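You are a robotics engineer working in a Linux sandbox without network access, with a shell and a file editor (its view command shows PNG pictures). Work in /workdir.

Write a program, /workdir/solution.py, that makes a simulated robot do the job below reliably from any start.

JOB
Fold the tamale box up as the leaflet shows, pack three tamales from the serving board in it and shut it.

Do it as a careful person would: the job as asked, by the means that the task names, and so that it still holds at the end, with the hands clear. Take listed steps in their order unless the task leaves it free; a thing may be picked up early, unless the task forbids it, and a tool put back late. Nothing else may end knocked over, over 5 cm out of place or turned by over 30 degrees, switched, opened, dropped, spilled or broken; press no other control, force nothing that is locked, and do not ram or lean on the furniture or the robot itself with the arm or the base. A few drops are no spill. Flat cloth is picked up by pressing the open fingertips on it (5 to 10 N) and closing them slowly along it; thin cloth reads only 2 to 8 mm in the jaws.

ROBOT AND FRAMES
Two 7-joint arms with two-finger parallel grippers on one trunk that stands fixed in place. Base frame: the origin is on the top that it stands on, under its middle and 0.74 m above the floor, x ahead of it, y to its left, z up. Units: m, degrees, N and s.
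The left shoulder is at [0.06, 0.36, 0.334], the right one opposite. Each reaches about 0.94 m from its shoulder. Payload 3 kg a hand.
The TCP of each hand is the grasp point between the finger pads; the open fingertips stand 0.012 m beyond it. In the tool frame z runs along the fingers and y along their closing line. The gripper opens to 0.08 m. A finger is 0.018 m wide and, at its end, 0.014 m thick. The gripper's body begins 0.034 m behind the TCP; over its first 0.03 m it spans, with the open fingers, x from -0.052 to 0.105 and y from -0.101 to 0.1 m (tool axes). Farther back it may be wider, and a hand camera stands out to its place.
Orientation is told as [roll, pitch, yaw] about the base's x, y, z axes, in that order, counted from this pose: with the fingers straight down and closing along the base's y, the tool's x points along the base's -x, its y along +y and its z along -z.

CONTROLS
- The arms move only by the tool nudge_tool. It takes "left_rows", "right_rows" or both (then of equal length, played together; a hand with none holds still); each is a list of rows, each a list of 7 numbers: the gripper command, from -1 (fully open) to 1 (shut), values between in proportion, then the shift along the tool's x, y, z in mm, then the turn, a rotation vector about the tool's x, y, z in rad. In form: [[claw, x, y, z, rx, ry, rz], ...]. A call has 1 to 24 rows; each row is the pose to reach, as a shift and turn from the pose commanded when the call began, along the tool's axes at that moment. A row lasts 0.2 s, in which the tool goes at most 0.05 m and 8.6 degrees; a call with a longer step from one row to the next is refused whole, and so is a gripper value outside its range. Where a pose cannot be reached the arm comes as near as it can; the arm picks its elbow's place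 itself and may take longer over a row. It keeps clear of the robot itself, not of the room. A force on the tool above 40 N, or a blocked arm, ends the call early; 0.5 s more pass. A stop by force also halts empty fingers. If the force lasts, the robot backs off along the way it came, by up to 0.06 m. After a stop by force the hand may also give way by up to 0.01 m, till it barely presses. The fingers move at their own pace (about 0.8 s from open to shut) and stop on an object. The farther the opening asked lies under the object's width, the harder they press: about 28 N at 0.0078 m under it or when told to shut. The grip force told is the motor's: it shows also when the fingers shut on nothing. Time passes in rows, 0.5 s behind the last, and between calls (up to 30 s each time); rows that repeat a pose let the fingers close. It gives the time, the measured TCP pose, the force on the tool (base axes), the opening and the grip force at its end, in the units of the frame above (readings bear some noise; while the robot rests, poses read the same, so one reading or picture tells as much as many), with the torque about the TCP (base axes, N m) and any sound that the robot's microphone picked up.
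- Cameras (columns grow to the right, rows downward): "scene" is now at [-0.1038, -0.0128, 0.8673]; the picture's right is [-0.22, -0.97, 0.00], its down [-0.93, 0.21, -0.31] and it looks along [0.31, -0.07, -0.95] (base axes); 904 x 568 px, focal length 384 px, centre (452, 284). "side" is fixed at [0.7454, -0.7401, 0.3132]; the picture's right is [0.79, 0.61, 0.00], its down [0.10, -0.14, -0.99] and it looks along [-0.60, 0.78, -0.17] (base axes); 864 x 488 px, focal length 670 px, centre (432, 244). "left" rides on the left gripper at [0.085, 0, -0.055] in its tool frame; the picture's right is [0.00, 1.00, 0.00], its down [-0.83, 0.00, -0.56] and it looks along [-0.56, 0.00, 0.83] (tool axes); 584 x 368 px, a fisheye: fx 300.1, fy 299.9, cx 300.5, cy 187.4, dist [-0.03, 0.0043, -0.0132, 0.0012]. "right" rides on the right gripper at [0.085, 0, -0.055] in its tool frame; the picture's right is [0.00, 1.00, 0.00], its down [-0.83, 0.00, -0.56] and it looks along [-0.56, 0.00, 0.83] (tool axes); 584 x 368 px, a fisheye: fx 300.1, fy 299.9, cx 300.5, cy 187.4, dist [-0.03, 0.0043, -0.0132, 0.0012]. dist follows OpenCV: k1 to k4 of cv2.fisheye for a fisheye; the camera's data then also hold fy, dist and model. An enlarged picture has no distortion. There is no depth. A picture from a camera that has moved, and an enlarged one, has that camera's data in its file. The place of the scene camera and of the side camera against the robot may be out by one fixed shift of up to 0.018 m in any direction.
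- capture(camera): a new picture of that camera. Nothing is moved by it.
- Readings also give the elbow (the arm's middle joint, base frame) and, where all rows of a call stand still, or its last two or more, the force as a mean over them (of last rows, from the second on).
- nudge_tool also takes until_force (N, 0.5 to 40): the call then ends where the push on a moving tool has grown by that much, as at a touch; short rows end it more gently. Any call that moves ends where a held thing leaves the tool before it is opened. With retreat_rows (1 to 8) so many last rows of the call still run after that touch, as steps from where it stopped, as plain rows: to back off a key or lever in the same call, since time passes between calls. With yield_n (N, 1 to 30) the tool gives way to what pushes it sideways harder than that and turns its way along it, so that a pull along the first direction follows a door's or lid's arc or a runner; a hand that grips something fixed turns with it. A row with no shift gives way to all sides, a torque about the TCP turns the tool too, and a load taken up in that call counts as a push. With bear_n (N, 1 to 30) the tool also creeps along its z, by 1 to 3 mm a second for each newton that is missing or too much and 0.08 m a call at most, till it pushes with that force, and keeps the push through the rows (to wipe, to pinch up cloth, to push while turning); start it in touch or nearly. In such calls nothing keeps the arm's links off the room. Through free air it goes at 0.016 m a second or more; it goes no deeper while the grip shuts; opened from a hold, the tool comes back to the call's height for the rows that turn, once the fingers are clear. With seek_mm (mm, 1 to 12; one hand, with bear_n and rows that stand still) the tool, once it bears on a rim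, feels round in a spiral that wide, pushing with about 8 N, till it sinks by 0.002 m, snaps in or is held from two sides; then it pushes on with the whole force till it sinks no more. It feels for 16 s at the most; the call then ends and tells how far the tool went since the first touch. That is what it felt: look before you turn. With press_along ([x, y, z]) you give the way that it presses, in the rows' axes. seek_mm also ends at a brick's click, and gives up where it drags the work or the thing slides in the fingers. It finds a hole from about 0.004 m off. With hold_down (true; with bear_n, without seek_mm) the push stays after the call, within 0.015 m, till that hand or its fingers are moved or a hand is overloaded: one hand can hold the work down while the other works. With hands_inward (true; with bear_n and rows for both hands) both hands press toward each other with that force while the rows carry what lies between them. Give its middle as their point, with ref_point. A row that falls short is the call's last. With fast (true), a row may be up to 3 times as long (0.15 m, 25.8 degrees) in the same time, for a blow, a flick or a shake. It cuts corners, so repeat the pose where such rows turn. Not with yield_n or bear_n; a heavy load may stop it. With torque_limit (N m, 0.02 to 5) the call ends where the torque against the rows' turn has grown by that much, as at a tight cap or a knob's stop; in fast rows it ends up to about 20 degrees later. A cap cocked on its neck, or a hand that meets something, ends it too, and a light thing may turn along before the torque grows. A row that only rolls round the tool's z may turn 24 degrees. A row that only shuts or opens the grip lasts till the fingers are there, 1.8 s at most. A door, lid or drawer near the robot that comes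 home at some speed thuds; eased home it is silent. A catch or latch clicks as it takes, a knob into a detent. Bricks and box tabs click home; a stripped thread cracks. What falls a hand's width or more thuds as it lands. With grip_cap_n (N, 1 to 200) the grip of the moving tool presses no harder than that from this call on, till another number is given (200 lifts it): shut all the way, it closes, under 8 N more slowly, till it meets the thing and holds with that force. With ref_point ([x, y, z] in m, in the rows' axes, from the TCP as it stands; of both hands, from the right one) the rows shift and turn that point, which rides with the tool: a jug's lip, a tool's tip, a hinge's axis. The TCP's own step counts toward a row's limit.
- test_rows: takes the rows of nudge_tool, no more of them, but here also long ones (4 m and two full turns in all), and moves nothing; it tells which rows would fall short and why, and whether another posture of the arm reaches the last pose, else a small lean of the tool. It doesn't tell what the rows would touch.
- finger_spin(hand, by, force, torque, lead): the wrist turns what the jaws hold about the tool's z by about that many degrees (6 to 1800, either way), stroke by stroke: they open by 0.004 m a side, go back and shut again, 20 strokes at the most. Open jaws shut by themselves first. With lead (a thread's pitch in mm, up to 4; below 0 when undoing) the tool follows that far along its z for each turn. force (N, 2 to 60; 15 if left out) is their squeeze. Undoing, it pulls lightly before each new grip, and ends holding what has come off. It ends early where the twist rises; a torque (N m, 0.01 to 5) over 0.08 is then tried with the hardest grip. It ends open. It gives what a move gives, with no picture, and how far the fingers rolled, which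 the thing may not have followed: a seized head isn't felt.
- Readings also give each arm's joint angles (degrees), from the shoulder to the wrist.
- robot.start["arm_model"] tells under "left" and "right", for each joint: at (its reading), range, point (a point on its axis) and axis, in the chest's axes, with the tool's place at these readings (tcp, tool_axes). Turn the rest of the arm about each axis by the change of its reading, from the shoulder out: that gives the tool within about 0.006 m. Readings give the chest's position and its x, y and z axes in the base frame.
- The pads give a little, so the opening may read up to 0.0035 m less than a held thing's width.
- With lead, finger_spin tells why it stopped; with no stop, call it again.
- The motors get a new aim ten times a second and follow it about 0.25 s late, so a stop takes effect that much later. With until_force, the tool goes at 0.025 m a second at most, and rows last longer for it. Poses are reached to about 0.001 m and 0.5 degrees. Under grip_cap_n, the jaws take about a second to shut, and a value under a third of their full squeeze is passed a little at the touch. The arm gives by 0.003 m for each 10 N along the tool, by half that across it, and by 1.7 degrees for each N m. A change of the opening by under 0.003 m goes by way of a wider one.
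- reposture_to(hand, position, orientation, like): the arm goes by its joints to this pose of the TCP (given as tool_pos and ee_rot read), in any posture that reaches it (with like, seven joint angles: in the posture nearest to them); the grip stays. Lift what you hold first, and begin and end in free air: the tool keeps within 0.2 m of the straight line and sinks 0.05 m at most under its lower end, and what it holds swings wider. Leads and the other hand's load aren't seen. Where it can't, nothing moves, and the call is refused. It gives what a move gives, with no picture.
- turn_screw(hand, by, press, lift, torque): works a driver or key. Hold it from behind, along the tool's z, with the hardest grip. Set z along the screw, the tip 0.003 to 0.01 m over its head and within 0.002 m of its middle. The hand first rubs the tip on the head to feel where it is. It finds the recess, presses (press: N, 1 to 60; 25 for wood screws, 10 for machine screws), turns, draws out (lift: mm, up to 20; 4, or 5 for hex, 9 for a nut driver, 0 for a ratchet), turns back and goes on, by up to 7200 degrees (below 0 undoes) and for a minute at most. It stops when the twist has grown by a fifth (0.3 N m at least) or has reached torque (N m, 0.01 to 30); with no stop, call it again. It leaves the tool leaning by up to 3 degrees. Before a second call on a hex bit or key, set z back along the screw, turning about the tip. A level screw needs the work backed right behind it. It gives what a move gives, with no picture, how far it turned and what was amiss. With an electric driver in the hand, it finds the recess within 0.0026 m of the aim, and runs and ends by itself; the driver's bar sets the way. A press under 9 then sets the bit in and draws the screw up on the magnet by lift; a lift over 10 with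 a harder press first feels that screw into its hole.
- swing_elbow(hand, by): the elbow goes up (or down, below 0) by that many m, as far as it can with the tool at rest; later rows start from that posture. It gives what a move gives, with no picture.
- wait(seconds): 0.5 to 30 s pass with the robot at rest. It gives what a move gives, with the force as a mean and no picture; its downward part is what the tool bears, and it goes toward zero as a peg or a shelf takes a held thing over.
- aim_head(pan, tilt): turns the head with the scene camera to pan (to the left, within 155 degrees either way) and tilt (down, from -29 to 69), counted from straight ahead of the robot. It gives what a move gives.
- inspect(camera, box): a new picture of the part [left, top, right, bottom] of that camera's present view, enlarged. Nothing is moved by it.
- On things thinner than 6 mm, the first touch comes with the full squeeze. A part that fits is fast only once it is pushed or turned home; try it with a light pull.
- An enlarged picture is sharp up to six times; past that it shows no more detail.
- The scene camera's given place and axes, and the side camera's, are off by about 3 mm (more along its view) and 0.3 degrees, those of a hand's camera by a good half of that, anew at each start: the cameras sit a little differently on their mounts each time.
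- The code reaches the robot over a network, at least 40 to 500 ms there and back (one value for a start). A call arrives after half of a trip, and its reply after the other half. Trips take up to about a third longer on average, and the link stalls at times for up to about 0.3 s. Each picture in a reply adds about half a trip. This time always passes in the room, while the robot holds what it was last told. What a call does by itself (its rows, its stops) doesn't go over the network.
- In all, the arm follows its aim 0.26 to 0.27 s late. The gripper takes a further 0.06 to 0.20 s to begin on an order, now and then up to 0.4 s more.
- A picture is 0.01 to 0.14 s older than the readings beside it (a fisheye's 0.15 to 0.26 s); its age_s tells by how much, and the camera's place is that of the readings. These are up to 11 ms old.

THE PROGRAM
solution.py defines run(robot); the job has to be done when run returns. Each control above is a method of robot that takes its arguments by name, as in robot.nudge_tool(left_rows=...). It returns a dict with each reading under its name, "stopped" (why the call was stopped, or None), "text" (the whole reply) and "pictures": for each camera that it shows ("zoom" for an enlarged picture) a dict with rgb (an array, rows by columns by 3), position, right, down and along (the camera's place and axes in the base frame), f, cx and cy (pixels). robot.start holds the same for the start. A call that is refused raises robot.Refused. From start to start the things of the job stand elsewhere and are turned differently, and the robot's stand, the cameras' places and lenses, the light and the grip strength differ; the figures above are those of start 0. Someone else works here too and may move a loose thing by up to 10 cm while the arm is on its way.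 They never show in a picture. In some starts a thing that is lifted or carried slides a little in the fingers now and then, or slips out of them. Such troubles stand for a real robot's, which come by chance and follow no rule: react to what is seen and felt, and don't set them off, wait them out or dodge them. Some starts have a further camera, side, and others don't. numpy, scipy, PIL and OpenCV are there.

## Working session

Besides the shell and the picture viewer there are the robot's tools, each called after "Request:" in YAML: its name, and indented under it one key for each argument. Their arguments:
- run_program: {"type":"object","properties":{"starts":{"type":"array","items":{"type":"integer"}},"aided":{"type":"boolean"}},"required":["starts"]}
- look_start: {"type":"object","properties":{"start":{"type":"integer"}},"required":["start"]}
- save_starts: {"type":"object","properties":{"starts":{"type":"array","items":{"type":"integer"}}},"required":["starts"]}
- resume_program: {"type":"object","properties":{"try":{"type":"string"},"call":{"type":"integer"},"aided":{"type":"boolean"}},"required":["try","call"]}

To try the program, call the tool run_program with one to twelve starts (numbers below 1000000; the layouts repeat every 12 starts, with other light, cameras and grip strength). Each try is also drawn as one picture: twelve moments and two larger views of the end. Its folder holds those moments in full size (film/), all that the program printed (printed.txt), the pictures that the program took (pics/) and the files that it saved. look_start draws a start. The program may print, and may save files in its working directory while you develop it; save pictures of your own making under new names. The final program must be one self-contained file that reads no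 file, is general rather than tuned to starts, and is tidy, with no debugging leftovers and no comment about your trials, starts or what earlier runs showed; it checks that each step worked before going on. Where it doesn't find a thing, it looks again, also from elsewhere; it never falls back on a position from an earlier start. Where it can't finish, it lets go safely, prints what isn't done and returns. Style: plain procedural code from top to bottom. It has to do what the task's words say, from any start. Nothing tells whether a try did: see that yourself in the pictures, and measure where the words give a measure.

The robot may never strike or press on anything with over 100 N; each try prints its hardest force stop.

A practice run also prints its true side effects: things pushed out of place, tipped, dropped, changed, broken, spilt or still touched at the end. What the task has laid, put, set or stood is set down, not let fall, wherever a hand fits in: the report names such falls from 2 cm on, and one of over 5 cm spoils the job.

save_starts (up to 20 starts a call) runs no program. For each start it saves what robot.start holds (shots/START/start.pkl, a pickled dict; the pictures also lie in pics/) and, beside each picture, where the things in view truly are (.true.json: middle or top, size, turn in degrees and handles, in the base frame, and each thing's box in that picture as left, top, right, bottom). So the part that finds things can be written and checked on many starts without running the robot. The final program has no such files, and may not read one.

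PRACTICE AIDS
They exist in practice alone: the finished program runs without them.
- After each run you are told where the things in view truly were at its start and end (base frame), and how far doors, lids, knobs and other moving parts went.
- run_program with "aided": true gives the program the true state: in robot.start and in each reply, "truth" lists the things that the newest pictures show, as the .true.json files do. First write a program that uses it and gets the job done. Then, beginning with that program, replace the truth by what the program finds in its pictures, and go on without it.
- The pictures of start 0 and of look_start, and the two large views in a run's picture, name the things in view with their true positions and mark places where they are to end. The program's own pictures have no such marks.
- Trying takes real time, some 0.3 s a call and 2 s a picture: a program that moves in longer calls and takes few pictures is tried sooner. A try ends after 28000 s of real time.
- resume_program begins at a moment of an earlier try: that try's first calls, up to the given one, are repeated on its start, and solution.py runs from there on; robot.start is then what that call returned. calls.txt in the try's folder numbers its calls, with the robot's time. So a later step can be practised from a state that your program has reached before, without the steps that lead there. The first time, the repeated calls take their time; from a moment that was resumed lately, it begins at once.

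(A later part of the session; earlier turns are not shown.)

```bash
cd /workdir; cat dev/s4.py dev/s5.py dev/s6.py dev/e41.py
```

```text
def back_ears(foot):
    aside('F'); carry([min(190, foot - 150), -20, 5]); release(); aside('L'); locate()
    S.ly = -4; pinch('F', 1, -45, 90, 45, 0, 0, 50, 24)
    carry([*S.box, 45]); carry([283, -145, 33, 45])
    fold_ear('L', 1, 1, 114, (-90, -12, 12), 30, 160)
    carry([295, -118, 28, 45])
    fold_ear('L', -1, 1, 132, (-90, -12, 12), 31, 160)
    aside('L'); carry([176, -22, -3, 45]); carry([176, -22, -3]); release(); S.ly = 0; locate()
def near_wing(foot):
    grip('L', SHUT, 0); grip('F', SHUT, 0); hold = (-50, 16, -15)
    go('F', at(0, 40, 130, 80, 5, -5), 35)
    go('L', at(60, 208, 80, *hold), 29); rest_on('L', 60, 208, *hold)
    go('F', against([-131, 206, 80], [-X, Z], 90, 0, 2), 38)
    raise_flap('F', (-82, 206), -X, 44, (90, 0, 2), (90, -28, 4), 7, 118, 172, 12)
def far_wing(foot):
    lift('L', 70); aside('L'); locate()
    go('F', at(-50, 200, 80, 52, -2, -16), 39); rest_on('F', -50, 200, 52, -2, -16)
    go('L', against([131, 202, 80], [X, Z], 0, 3, -5), 14)
    raise_flap('L', (82, 202), X, 44, (0, 3, -5), (0, 28, -5), 14, 118, 172, 4)
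def lid_point(back, lid, s):
    return np.array([74 + 54 * cs(back)[0] + s * cs(back + lid)[0], 1.5 + 54 * cs(back)[1] + s * cs(back + lid)[1]])
def on_flap(back, flap, r, w, x=-45, slant=0, lid=0):
    a = back + lid + flap; y, z = lid_point(back, lid, 137) + r * np.array(cs(a))
    p, R = at(x, y, z, -180, 0, 90 - a); turned = R @ rot(Y, slant)
    return p + 12 * (R[:, 2] - turned[:, 2]), turned, claw(w)
def both(goal, lid_hand, count=8, **kw):
    h, s, y, yaw, r = S.hold; start = np.r_[S.box, S.up, S.pitch]; F = []; L = []
    for t in np.linspace(0, 1, count + 1)[1:]:
        now = start + t * (np.array(goal) - start); S.box, S.up, S.pitch = now[:3], now[3], now[4]
        F.append(wall_pose(s, y, r, 0, yaw)); L.append(lid_hand(t))
    move(F=F, L=L, step=10, turn=3, settle=2, **kw)
def tuck_flap(foot, skip=0):
  if not skip:
    lift('F', 70); aside('L'); go('F', at(60, 0, 130, 80, 5, 5), 40); locate()
    S.ly = -9; pinch('F', 1, -45, 90, 45, 0, 0, 50, 24, via=(25, 25, 0))
    carry([*S.box, 45]); carry([290, -140, 20, 50]); carry([340, -300, 20, 75]); carry([340, -310, 20, 110, 42])
    grip('L', claw(60), 0); go('L', on_flap(-2, 0, 80, 60)[:2], 53)
    move(L=[on_flap(-2, 0, 20, 60)], step=10, settle=1); record('flap', 'LF')
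    move(L=[on_flap(-2, 0, 20, w) for w in (45, 30, 15, 5)], settle=3, tag='flapgrip')
  if 1:
    both([340, -295, 20, 100, 20], lambda t: on_flap(0, 60 * t, 20, 5), tag='flap60')
    both([340, -285, 20, 85, -5], lambda t: on_flap(0, 60 + 60 * t, 20, 5), tag='flap120')
    move(L=[on_flap(0, a, 20, 5) for a in np.linspace(120, 60, 7)[1:]], step=10, turn=4, tag='flapback')
def on_lid(back, lid, s, x, yaw, lx, ly):
    """Pose whose shut fingers touch the lid from behind, their ends s from its hinge."""
    c, n = cs(back + lid); normal = np.array([0, n, -c])
    if back + lid > 90 - ly: return against(np.array([x, *lid_point(back, lid, s)]) + 1.5 * normal, [normal], yaw, lx, ly)
    c, n = cs(90 - ly); normal = np.array([0, n, -c])
    return against(np.array([x, *lid_point(back, lid, 137)]) + 1.5 * normal - (137 - s) * np.array([0, c, n]), [normal], yaw, lx, ly)
def tipped(x, y, yaw, pitch):
    """The tray's pose when it is tipped up on its front edge."""
    c, n = cs(pitch); return np.array([*(np.array([x, y, 0]) - rot(Z, yaw) @ Y * 75.5 * (1 - c))[:2], yaw, 75.5 * n, pitch])
def place(state): S.box, S.up, S.pitch = np.array(state[:3], float), state[3], state[4]
def together(states, lid_hand, **kw):
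    h, s, y, yaw, r = S.hold; F = []; L = []
    for t, state in zip(np.linspace(0, 1, len(states) + 1)[1:], states):
        place(state); F.append(wall_pose(s, y, r, 0, yaw)); L.append(lid_hand(t))
    move(F=F, L=L, step=10, turn=3, settle=2, **kw)
def hook(back, lean, s, below=0, x=-55, w=76):
    c, n = cs(back); p, R = at(x, *(lid_point(back, 0, s) + (1.5 + below) * np.array([n, -c])), -180, -12 * cs(back)[1], lean)
    return p + R[:, 1] * w / 2, R, claw(w)
def line(a, b, count=8): return [np.add(a, t * np.subtract(b, a)) for t in np.linspace(0, 1, count + 1)[1:]]
def back_up(foot):
    move(L=[on_flap(0, 60, 20, 40), on_flap(0, 60, 65, 60)], step=15)
    high, low = (340, -310, 20, 110, 42), (350, -270, 20, 70, 0)
    together(line(np.r_[S.box, S.up, S.pitch], high), lambda t: hook(0, 30 + 55 * t, 175, -55 * (1 - t) + 28 * t), tag='round')
    move(L=[hook(0, 85, 121, 26)], step=12, settle=1, tag='under')
    together(line(high, low, 14), lambda t: hook(-4 + 97 * t, 85 - 48 * t, 120 - 4 * t), tag='back90')
    move(L=[hook(93 - 58 * t, 37 + 11 * t, 116 + 4 * t) for t in np.linspace(0, 1, 8)[1:]], step=14, turn=4, tag='let')
    move(L=[hook(35, 48, 170, 10), pose(310, 40, 260, -150, 5, 10)], step=20, tag='off'); aside('L')
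    home = (min(245, foot - 100), -42, -2)
    carry([*home, 55]); carry(home); release(); S.ly = 0; go('F', pose(470, -400, 280, 30), 15); locate()
def tamales():
    found = [(1000 * S.M @ t['centre'], (S.m * t['yaw'] + 90) % 180 - 90) for t in S.robot.capture(camera='scene')['truth'] + S.robot.start['truth'][:0] if t['name'] == 'tamale']
    return sorted(found, key=lambda t: -t[0][0])
def pack(foot):
    record('board')
    for k, ((x, y, z), yaw) in enumerate(tamales()):
        if k == 2:
            move(L=[(*at(0, 3, 130, -90), SHUT), at(0, 3, 40, -90)], step=25); move(L=[at(0, 3, 9, -90)], step=6, settle=1)
            move(L=[(*at(0, 3, 9, -90), claw(w)) for w in (8, 16, 24, 32, 37, 41)], settle=3, tag='spread'); move(L=[(*at(0, 3, 9, -90), claw(36)), at(0, 3, 130, -90)], step=25)
        grip('L', claw(58), 0); go('L', pose(x, y, 130, yaw - 90, 0, 7), 10); record('tamale', 'L')
        move(L=[pose(x, y, 45, yaw - 90, 0, 7)], step=25); move(L=[pose(x, y, 18, yaw - 90, 0, 7)], step=8, settle=1)
        grip('L', claw(24), 4, tag='take'); print(reading('L', 'opening'))
        move(L=[pose(x, y, 130, yaw - 90, 0, 7)], step=20, settle=5, tag='lifted'); print(reading('L', 'opening'))
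        slot = (37, -37, 0)[k]
        move(L=[at(slot, 3, 130, -90, 0, 7)], step=25); move(L=[at(slot, 3, 30, -90, 0, 7)], step=20); move(L=[at(slot, 3, 9.5, -90, 0, 7)], step=5, settle=2, tag='laid')
        grip('L', claw(41), 3); move(L=[at(slot, 3, 130, -90, 0, 7)], step=20, tag='up'); record('packed', 'L')
    print([(r1(rot(Z, -S.box[2]) @ (p - [*S.box[:2], 0])), a) for p, a in tamales()])
YAWL = 0; XL = 15; LX = 8
def astride(lid, s, w=None, lean=None):
    """Open jaws over the lid's hinge: one fingertip on the lid, s from the hinge, the other behind the back wall."""
    c, n = cs(91 + lid); on = lid_point(91, lid, s) + 2.5 * np.array([n, -c]); gap = np.array([74.8, 45]) - on
    if w is None: w, lean = np.hypot(*gap), np.degrees(np.arctan2(-gap[1], gap[0]))
    c, n = cs(lean); return (*at(XL, *(on + w / 2 * np.array([c, -n])), YAWL, LX, lean), claw(w))
def shut(foot, skip=0):
    hand = lambda back, lid, s, lx, ly, yaw=-95: on_lid(back, lid, s, XL, yaw, lx, ly)
    def front(y, z, ly):
        p, R = against([45, y, z], [-Y], 92, 10, ly); return p - R[:, 1] * 46, R
    def tuck(lid, flap, r):
        c, n = cs(91 + lid + flap); y, z = lid_point(91, lid, 137) + r * np.array([c, n]) + 1.5 * np.array([n, -c]); return front(y, z - 2.5, -16)
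    aside('L'); grip('L', SHUT, 0); grip('F', claw(78), 0); locate()
    go('F', front(-86, 90, -8), 30); move(F=[front(-84, 20, -8), front(-76.5, 20, -8)], step=10, settle=1, tag='block')
    go('L', shifted(hand(28, 0, 136, 22, 12), y=10, z=60), 35); move(L=[hand(28, 0, 136, 22, 12)], step=12, tag='behind')
    move(L=[hand(28 + 63 * t, 8 * t, 136 - 16 * min(1, 1.5 * t), 22 - 8 * t, 12 + 12 * min(1, 2 * t)) for t in np.linspace(0, 1, 9)[1:]], step=10, settle=1, tag='back90')
    move(L=[hand(91, 8 + 40 * t, 120 - 28 * t, 14 - 6 * t, 24, -95 + 95 * max(0, 1.5 * t - 0.5)) for t in np.linspace(0, 1, 13)[1:]], step=8, settle=1, tag='lid48')
    move(F=[front(-104, 24, -10), front(-120, 60, -12), front(-118, 95, -16)], step=10, tag='unblock')
    move(L=[hand(91, a, s, 8, 24, 0) for a, s in ((53, 86), (58, 80), (62, 75))], step=5, settle=1, tag='lid62')
    move(L=[astride(62, 68, 20, 26), astride(62, 66, 50, 28), astride(62, 64, 78, 30), astride(62, 62, 78, 35), astride(62, 62)], step=5, turn=2, settle=2, tag='astride'); record('astride')
    move(F=[tuck(62, 45, 36)], step=10, tag='ready')
    for a, r in ((75, 31), (90, 28), (106, 26)):
        move(F=[tuck(62, a, r)], L=[S.cmd['L']], step=4, settle=2, tag=f'tuck{a}')
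    for a in (67, 72, 76):
        move(F=[tuck(a, 106 - (a - 62) * 0.3, 25)], L=[astride(a, 62)], step=3, settle=2, tag=f'lid{a}')
    move(F=[front(-100, 68, -16), front(-105, 120, -12)], step=10, tag='away'); record('away')
    move(L=[astride(a, 62) for a in (80, 84, 88, 91)], step=3, settle=3, tag='lid91', until_force=20); heard()
    move(L=[astride(88, 62, 76, 8)], step=3); lift('L', 70); aside('L'); locate()
import pickle
LOOKS = []; LOG = []; say = print
def print(*a):
    LOG.append(' '.join(map(str, a))); open('log.txt', 'a').write(LOG[-1] + '\n')
def run(robot):
    try: main(robot)
    except Abort: print('ABORTED'); record('abort')
    except robot.Refused as e: print('REFUSED', e)
    finally: say('\n'.join(l[:200] for l in LOG[-4 if 'ABORTED' in LOG else -1:]))
def record(tag, cams='SLF'):
    seen = {}; pics = {}
    for c in cams:
        if c == 'S':
            k = S.robot.start['pictures']['scene']; d = S.M @ [S.box[0], S.box[1] + 50, 0] / 1000 - k['position']; u, v = [k['f'] * (d @ k[a]) / (d @ k['along']) + k[b] for a, b in (('right', 'cx'), ('down', 'cy'))]; w = k['f'] * 0.36
            r = S.robot.inspect(camera='scene', box=[int(u - w), int(v - 0.7 * w), int(u + w), int(v + 0.7 * w)]); pic = r['pictures']['zoom']
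        else: r = S.robot.capture(camera=S.arm[c]); pic = r['pictures'][S.arm[c]]
        pics[c] = {**pic, 'rgb': cv2.imencode('.png', pic['rgb'])[1]}; seen.update({(t['name'], tuple(t.get('centre', ()))): t for t in r['truth']})
    S.last = {**S.last, 'truth': list(seen.values())}
    LOOKS.append(dict(tag=tag, pics=pics, truth=S.last['truth'], m=S.m, box=np.r_[S.box, S.up, S.pitch], t=S.last['t'], q={h: np.array(reading(h, 'joint angles')) for h in 'LF'}, tool={h: measured(h) for h in 'LF'}, w={h: 1000 * reading(h, 'opening') for h in 'LF'}))
    pickle.dump(LOOKS, open('looks.pkl', 'wb'))
def locate():
    S.last = S.robot.wait(seconds=0.5); record('locate'); S.box = truepose(); print('LOCATE', hinges())
def leaflet():
    t = [t for t in S.robot.start['truth'] if t['name'] == 'box leaflet' and t['centre'][0] > 0]
    if not t: return None
    a = np.radians(t[0]['yaw']); u = np.array([np.cos(a), np.sin(a)]); c = 1000 * np.array(t[0]['centre'][:2]) + 96.5 * np.array([u[1], -u[0]])
    return c * [1, S.m], u * [1, S.m]
def main(robot):
    aided_begin(robot); foot = 370; survey()
    sides(foot); ears(foot); bear('L', 15); front_up(-15); front_second(-15); roll(-15, -45); seat(); S.quiet = ('front', 'inner', 'top', 'side')
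    back_ears(foot); near_wing(foot); far_wing(foot); tuck_flap(foot); back_up(foot); pack(foot); shut(foot)
```

```bash
cd /workdir/runs; for s in 17 20 23; do echo == $s; cut -c1-230 082_start$s/log.txt | tail -22; done
```

```text
== 17
LOCATE box=[171.0 117.0 5.0]
press t=104 F=[-5.0 -46.5 3.2] e=[0.1 0.2 3.2] f=[-0.4 -2.5 9.1] q4,5=140,-59  | box=[171.0 117.0 5.0]
slide t=106 F=[-7.4 -47.5 3.3] e=[-0.1 1.1 3.3] f=[-0.7 1.2 8.5] q4,5=140,-60  | box=[170.0 117.0 6.0]
LOCATE box=[170.0 116.0 6.0]
land t=127 L=[153.0 5.2 0.4] e=[0.5 0.2 0.9] f=[-0.1 0.8 2.8] q4,5=153,-81  | box=[170.0 116.0 6.0]
bear t=129 F=[-55.3 -4.7 3.1] e=[-0.3 0.3 7.8] f=[0.1 -3.5 23.3] q4,5=135,-60  | box=[170.0 116.0 6.0]
push t=133 L=[147.4 5.4 1.0] e=[4.5 0.4 0.3] f=[11.2 0.6 0.5] q4,5=154,-83  | box=[169.0 116.0 6.0]
push t=135 L=[146.9 5.7 1.5] e=[5.3 0.7 0.8] f=[11.9 0.5 -0.2] q4,5=154,-83  | box=[169.0 117.0 6.0]
push t=136 L=[146.0 6.2 1.8] e=[5.5 1.2 1.0] f=[13.3 0.3 0.4] q4,5=154,-82  | box=[168.0 117.0 6.0]
arc t=141 L=[117.2 5.3 46.1] e=[3.7 0.3 3.4] f=[8.8 5.2 10.9] q4,5=158,-46  | Fs=62 box=[167.0 116.0 6.0]
drop t=145 L=[150.6 5.5 6.8] e=[0.1 0.5 0.8] f=[0.7 -0.2 -0.4] q4,5=154,-80  | Fs=29 box=[167.0 116.0 6.0]
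up t=149 L=[96.9 4.9 32.2] e=[1.1 -0.1 0.8] f=[3.8 -0.3 -1.1] q4,5=156,-43  | Fs=85 box=[167.0 116.0 6.0]
back t=152 L=[136.7 5.5 77.0] e=[-0.2 0.5 -0.2] f=[0.1 -0.2 -0.4] q4,5=163,-50  | Fs=42 box=[167.0 116.0 6.0]
aside t=155 L=[172.9 56.9 270.0] e=[0.2 0.5 0.0] f=[-0.3 0.0 -0.6] q4,5=151,-19  | Fs=42 box=[167.0 117.0 6.0]
aside t=162 F=[128.5 -361.0 189.6] e=[-0.4 0.4 -0.4] f=[0.2 -0.4 -0.2] q4,5=161,-30  | Fs=42 box=[170.0 116.0 6.0]
LOCATE Fs=42 box=[170.0 116.0 6.0]
   STOP pinch in row 7 (right hand): the force on the tool passed its limit at 40 N (the readings are from 7
pinch t=176 L=[87.0 -45.5 18.4] e=[0.5 -0.5 0.9] f=[-2.3 0.6 17.7] q4,5=155,-75  | Fs=78 box=[165.0 115.0 6.0]
lean t=179 L=[81.2 -45.0 13.2] e=[0.0 0.0 0.0] f=[0.2 1.3 7.1] q4,5=156,-103 in row 9 (right hand): the force on the tool passed its limit at 40 N (the reading | Fs=116 box=[170.0 116.0 6.0]
    L q [8, 23, 45, 156, -103, 39, 66] elbow [226, 280, 600]
    F q [-107, 38, 124, 161, -30, 58, 17] elbow [76, -533, 608]
ABORTED
== 20
press t=82 F=[-3.3 -46.1 3.2] e=[0.1 -0.2 3.2] f=[1.5 -2.4 8.6] q4,5=140,-59  | box=[171.0 116.0 3.0]
slide t=84 F=[-4.4 -45.9 3.1] e=[-0.5 0.7 3.1] f=[-1.4 -1.7 9.5] q4,5=139,-60  | box=[170.0 116.0 4.0]
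LOCATE box=[170.0 116.0 4.0]
press t=94 F=[-3.1 -46.0 3.3] e=[0.1 -0.1 3.3] f=[-0.5 -2.4 9.3] q4,5=140,-58  | box=[170.0 116.0 4.0]
slide t=96 F=[-2.6 -45.6 3.3] e=[0.9 1.0 3.3] f=[-0.3 -0.9 9.2] q4,5=140,-59  | box=[170.0 116.0 5.0]
LOCATE box=[170.0 116.0 5.0]
land t=118 L=[152.0 4.8 1.0] e=[-0.5 -0.2 0.7] f=[0.1 0.2 0.0] q4,5=153,-81  | box=[170.0 116.0 5.0]
bear t=120 F=[-54.7 -4.6 3.0] e=[0.3 0.4 8.5] f=[-0.1 -7.5 23.5] q4,5=135,-59  | box=[170.0 116.0 5.0]
push t=124 L=[147.2 5.7 1.7] e=[4.4 0.7 0.6] f=[9.9 1.4 1.9] q4,5=153,-82  | box=[169.0 117.0 5.0]
push t=126 L=[145.9 6.0 1.6] e=[4.9 1.0 0.4] f=[14.0 1.4 1.9] q4,5=154,-83  | box=[168.0 117.0 5.0]
arc t=130 L=[117.8 5.5 45.7] e=[3.7 0.5 2.6] f=[8.2 4.5 8.6] q4,5=158,-47  | Fs=61 box=[166.0 117.0 5.0]
drop t=134 L=[150.3 4.8 5.7] e=[-0.2 -0.2 -0.3] f=[-0.1 0.2 -1.2] q4,5=154,-79  | Fs=28 box=[167.0 117.0 5.0]
up t=139 L=[98.5 5.1 32.3] e=[2.7 0.1 0.8] f=[3.8 0.9 -0.4] q4,5=155,-42  | Fs=83 box=[167.0 117.0 5.0]
back t=142 L=[137.6 5.1 77.2] e=[0.6 0.1 -0.0] f=[0.1 0.1 -0.4] q4,5=162,-49  | Fs=41 box=[167.0 118.0 5.0]
aside t=144 L=[172.2 59.8 270.2] e=[0.2 0.5 0.2] f=[0.2 0.5 -0.7] q4,5=151,-19  | Fs=41 box=[167.0 118.0 5.0]
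aside t=152 F=[134.9 -358.7 190.5] e=[-0.4 0.4 0.5] f=[-1.0 0.7 0.0] q4,5=161,-30  | Fs=41 box=[168.0 117.0 5.0]
LOCATE Fs=41 box=[168.0 117.0 5.0]
pinch t=164 L=[88.3 -45.7 21.0] e=[1.8 -0.7 3.5] f=[5.4 1.4 16.0] q4,5=155,-73  | Fs=45 box=[143.0 115.0 4.0]
lean t=166 L=[82.2 -45.6 31.1] e=[0.0 0.0 0.0] f=[2.1 2.7 13.1] q4,5=157,-93 in row 6 (right hand): the force on the tool passed its limit at 49 N (the reading | Fs=67 box=[146.0 113.0 5.0]
    L q [0, 18, 46, 157, -93, 24, 51] elbow [215, 296, 613]
    F q [-107, 38, 124, 161, -30, 58, 17] elbow [79, -535, 608]
ABORTED
== 23
LOCATE box=[158.0 124.0 14.0]
press t=56 F=[-1.4 -55.6 3.1] e=[0.0 -0.3 3.1] f=[1.5 -1.9 8.8] q4,5=139,-62  | box=[158.0 124.0 14.0]
slide t=58 F=[-0.7 -64.4 3.2] e=[-0.1 2.1 3.2] f=[0.0 3.2 7.9] q4,5=141,-62  | box=[162.0 118.0 12.0]
LOCATE box=[162.0 117.0 12.0]
land t=79 L=[151.9 5.0 0.7] e=[0.0 0.0 0.0] f=[-0.9 -0.4 -0.1] q4,5=155,-85 in row 8 (left hand): the force on the tool passed its limit at 40 N (the readings | box=[162.0 117.0 12.0]
bear t=81 F=[-53.4 -5.4 3.0] e=[0.1 0.1 7.3] f=[0.8 -5.0 20.5] q4,5=136,-60  | box=[162.0 117.0 12.0]
push t=85 L=[146.9 5.3 0.7] e=[4.0 0.3 0.1] f=[10.5 2.5 -0.6] q4,5=156,-86  | box=[161.0 117.0 11.0]
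push t=86 L=[146.5 5.9 1.2] e=[5.3 0.9 0.6] f=[12.2 1.2 0.0] q4,5=156,-86  | box=[160.0 117.0 12.0]
push t=88 L=[146.2 6.1 1.5] e=[5.9 1.1 0.8] f=[11.7 0.9 -0.3] q4,5=156,-85  | box=[160.0 117.0 12.0]
push t=89 L=[145.8 6.2 1.7] e=[6.5 1.2 1.0] f=[13.7 1.5 -0.1] q4,5=156,-84  | box=[160.0 117.0 12.0]
arc t=94 L=[117.5 5.2 45.4] e=[5.1 0.2 2.8] f=[9.5 4.8 10.7] q4,5=162,-47  | Fs=62 box=[158.0 117.0 12.0]
drop t=97 L=[150.6 4.5 6.3] e=[0.1 -0.5 0.3] f=[0.1 -0.4 -0.4] q4,5=156,-83  | Fs=29 box=[159.0 117.0 12.0]
up t=102 L=[98.6 4.5 32.0] e=[2.7 -0.5 0.5] f=[4.0 0.3 -1.1] q4,5=159,-43  | Fs=82 box=[159.0 117.0 12.0]
back t=106 L=[137.6 4.4 75.9] e=[0.6 -0.6 -1.3] f=[0.1 0.1 -0.1] q4,5=167,-40  | Fs=42 box=[159.0 118.0 12.0]
aside t=108 L=[185.5 35.7 269.6] e=[-0.0 0.3 -0.4] f=[-0.2 0.2 -0.9] q4,5=152,-19  | Fs=42 box=[159.0 118.0 12.0]
aside t=115 F=[98.0 -375.4 189.9] e=[-0.2 -0.0 -0.1] f=[-0.1 -0.2 0.2] q4,5=161,-30  | Fs=41 box=[161.0 118.0 12.0]
LOCATE Fs=41 box=[161.0 118.0 12.0]
pinch t=127 L=[87.3 -44.1 21.1] e=[0.8 0.9 3.6] f=[5.4 0.7 15.3] q4,5=157,-75  | Fs=45 box=[135.0 113.0 11.0]
lean t=129 L=[81.6 -43.9 30.7] e=[0.0 0.0 0.0] f=[0.6 2.7 17.0] q4,5=159,-90 in row 6 (left hand): the force on the tool passed its limit at 51 N (the readings | Fs=66 box=[138.0 112.0 12.0]
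    L q [-2, 17, 47, 159, -90, 24, 53] elbow [213, 307, 621]
    F q [-107, 38, 124, 161, -30, 58, 17] elbow [77, -535, 611]
ABORTED
```

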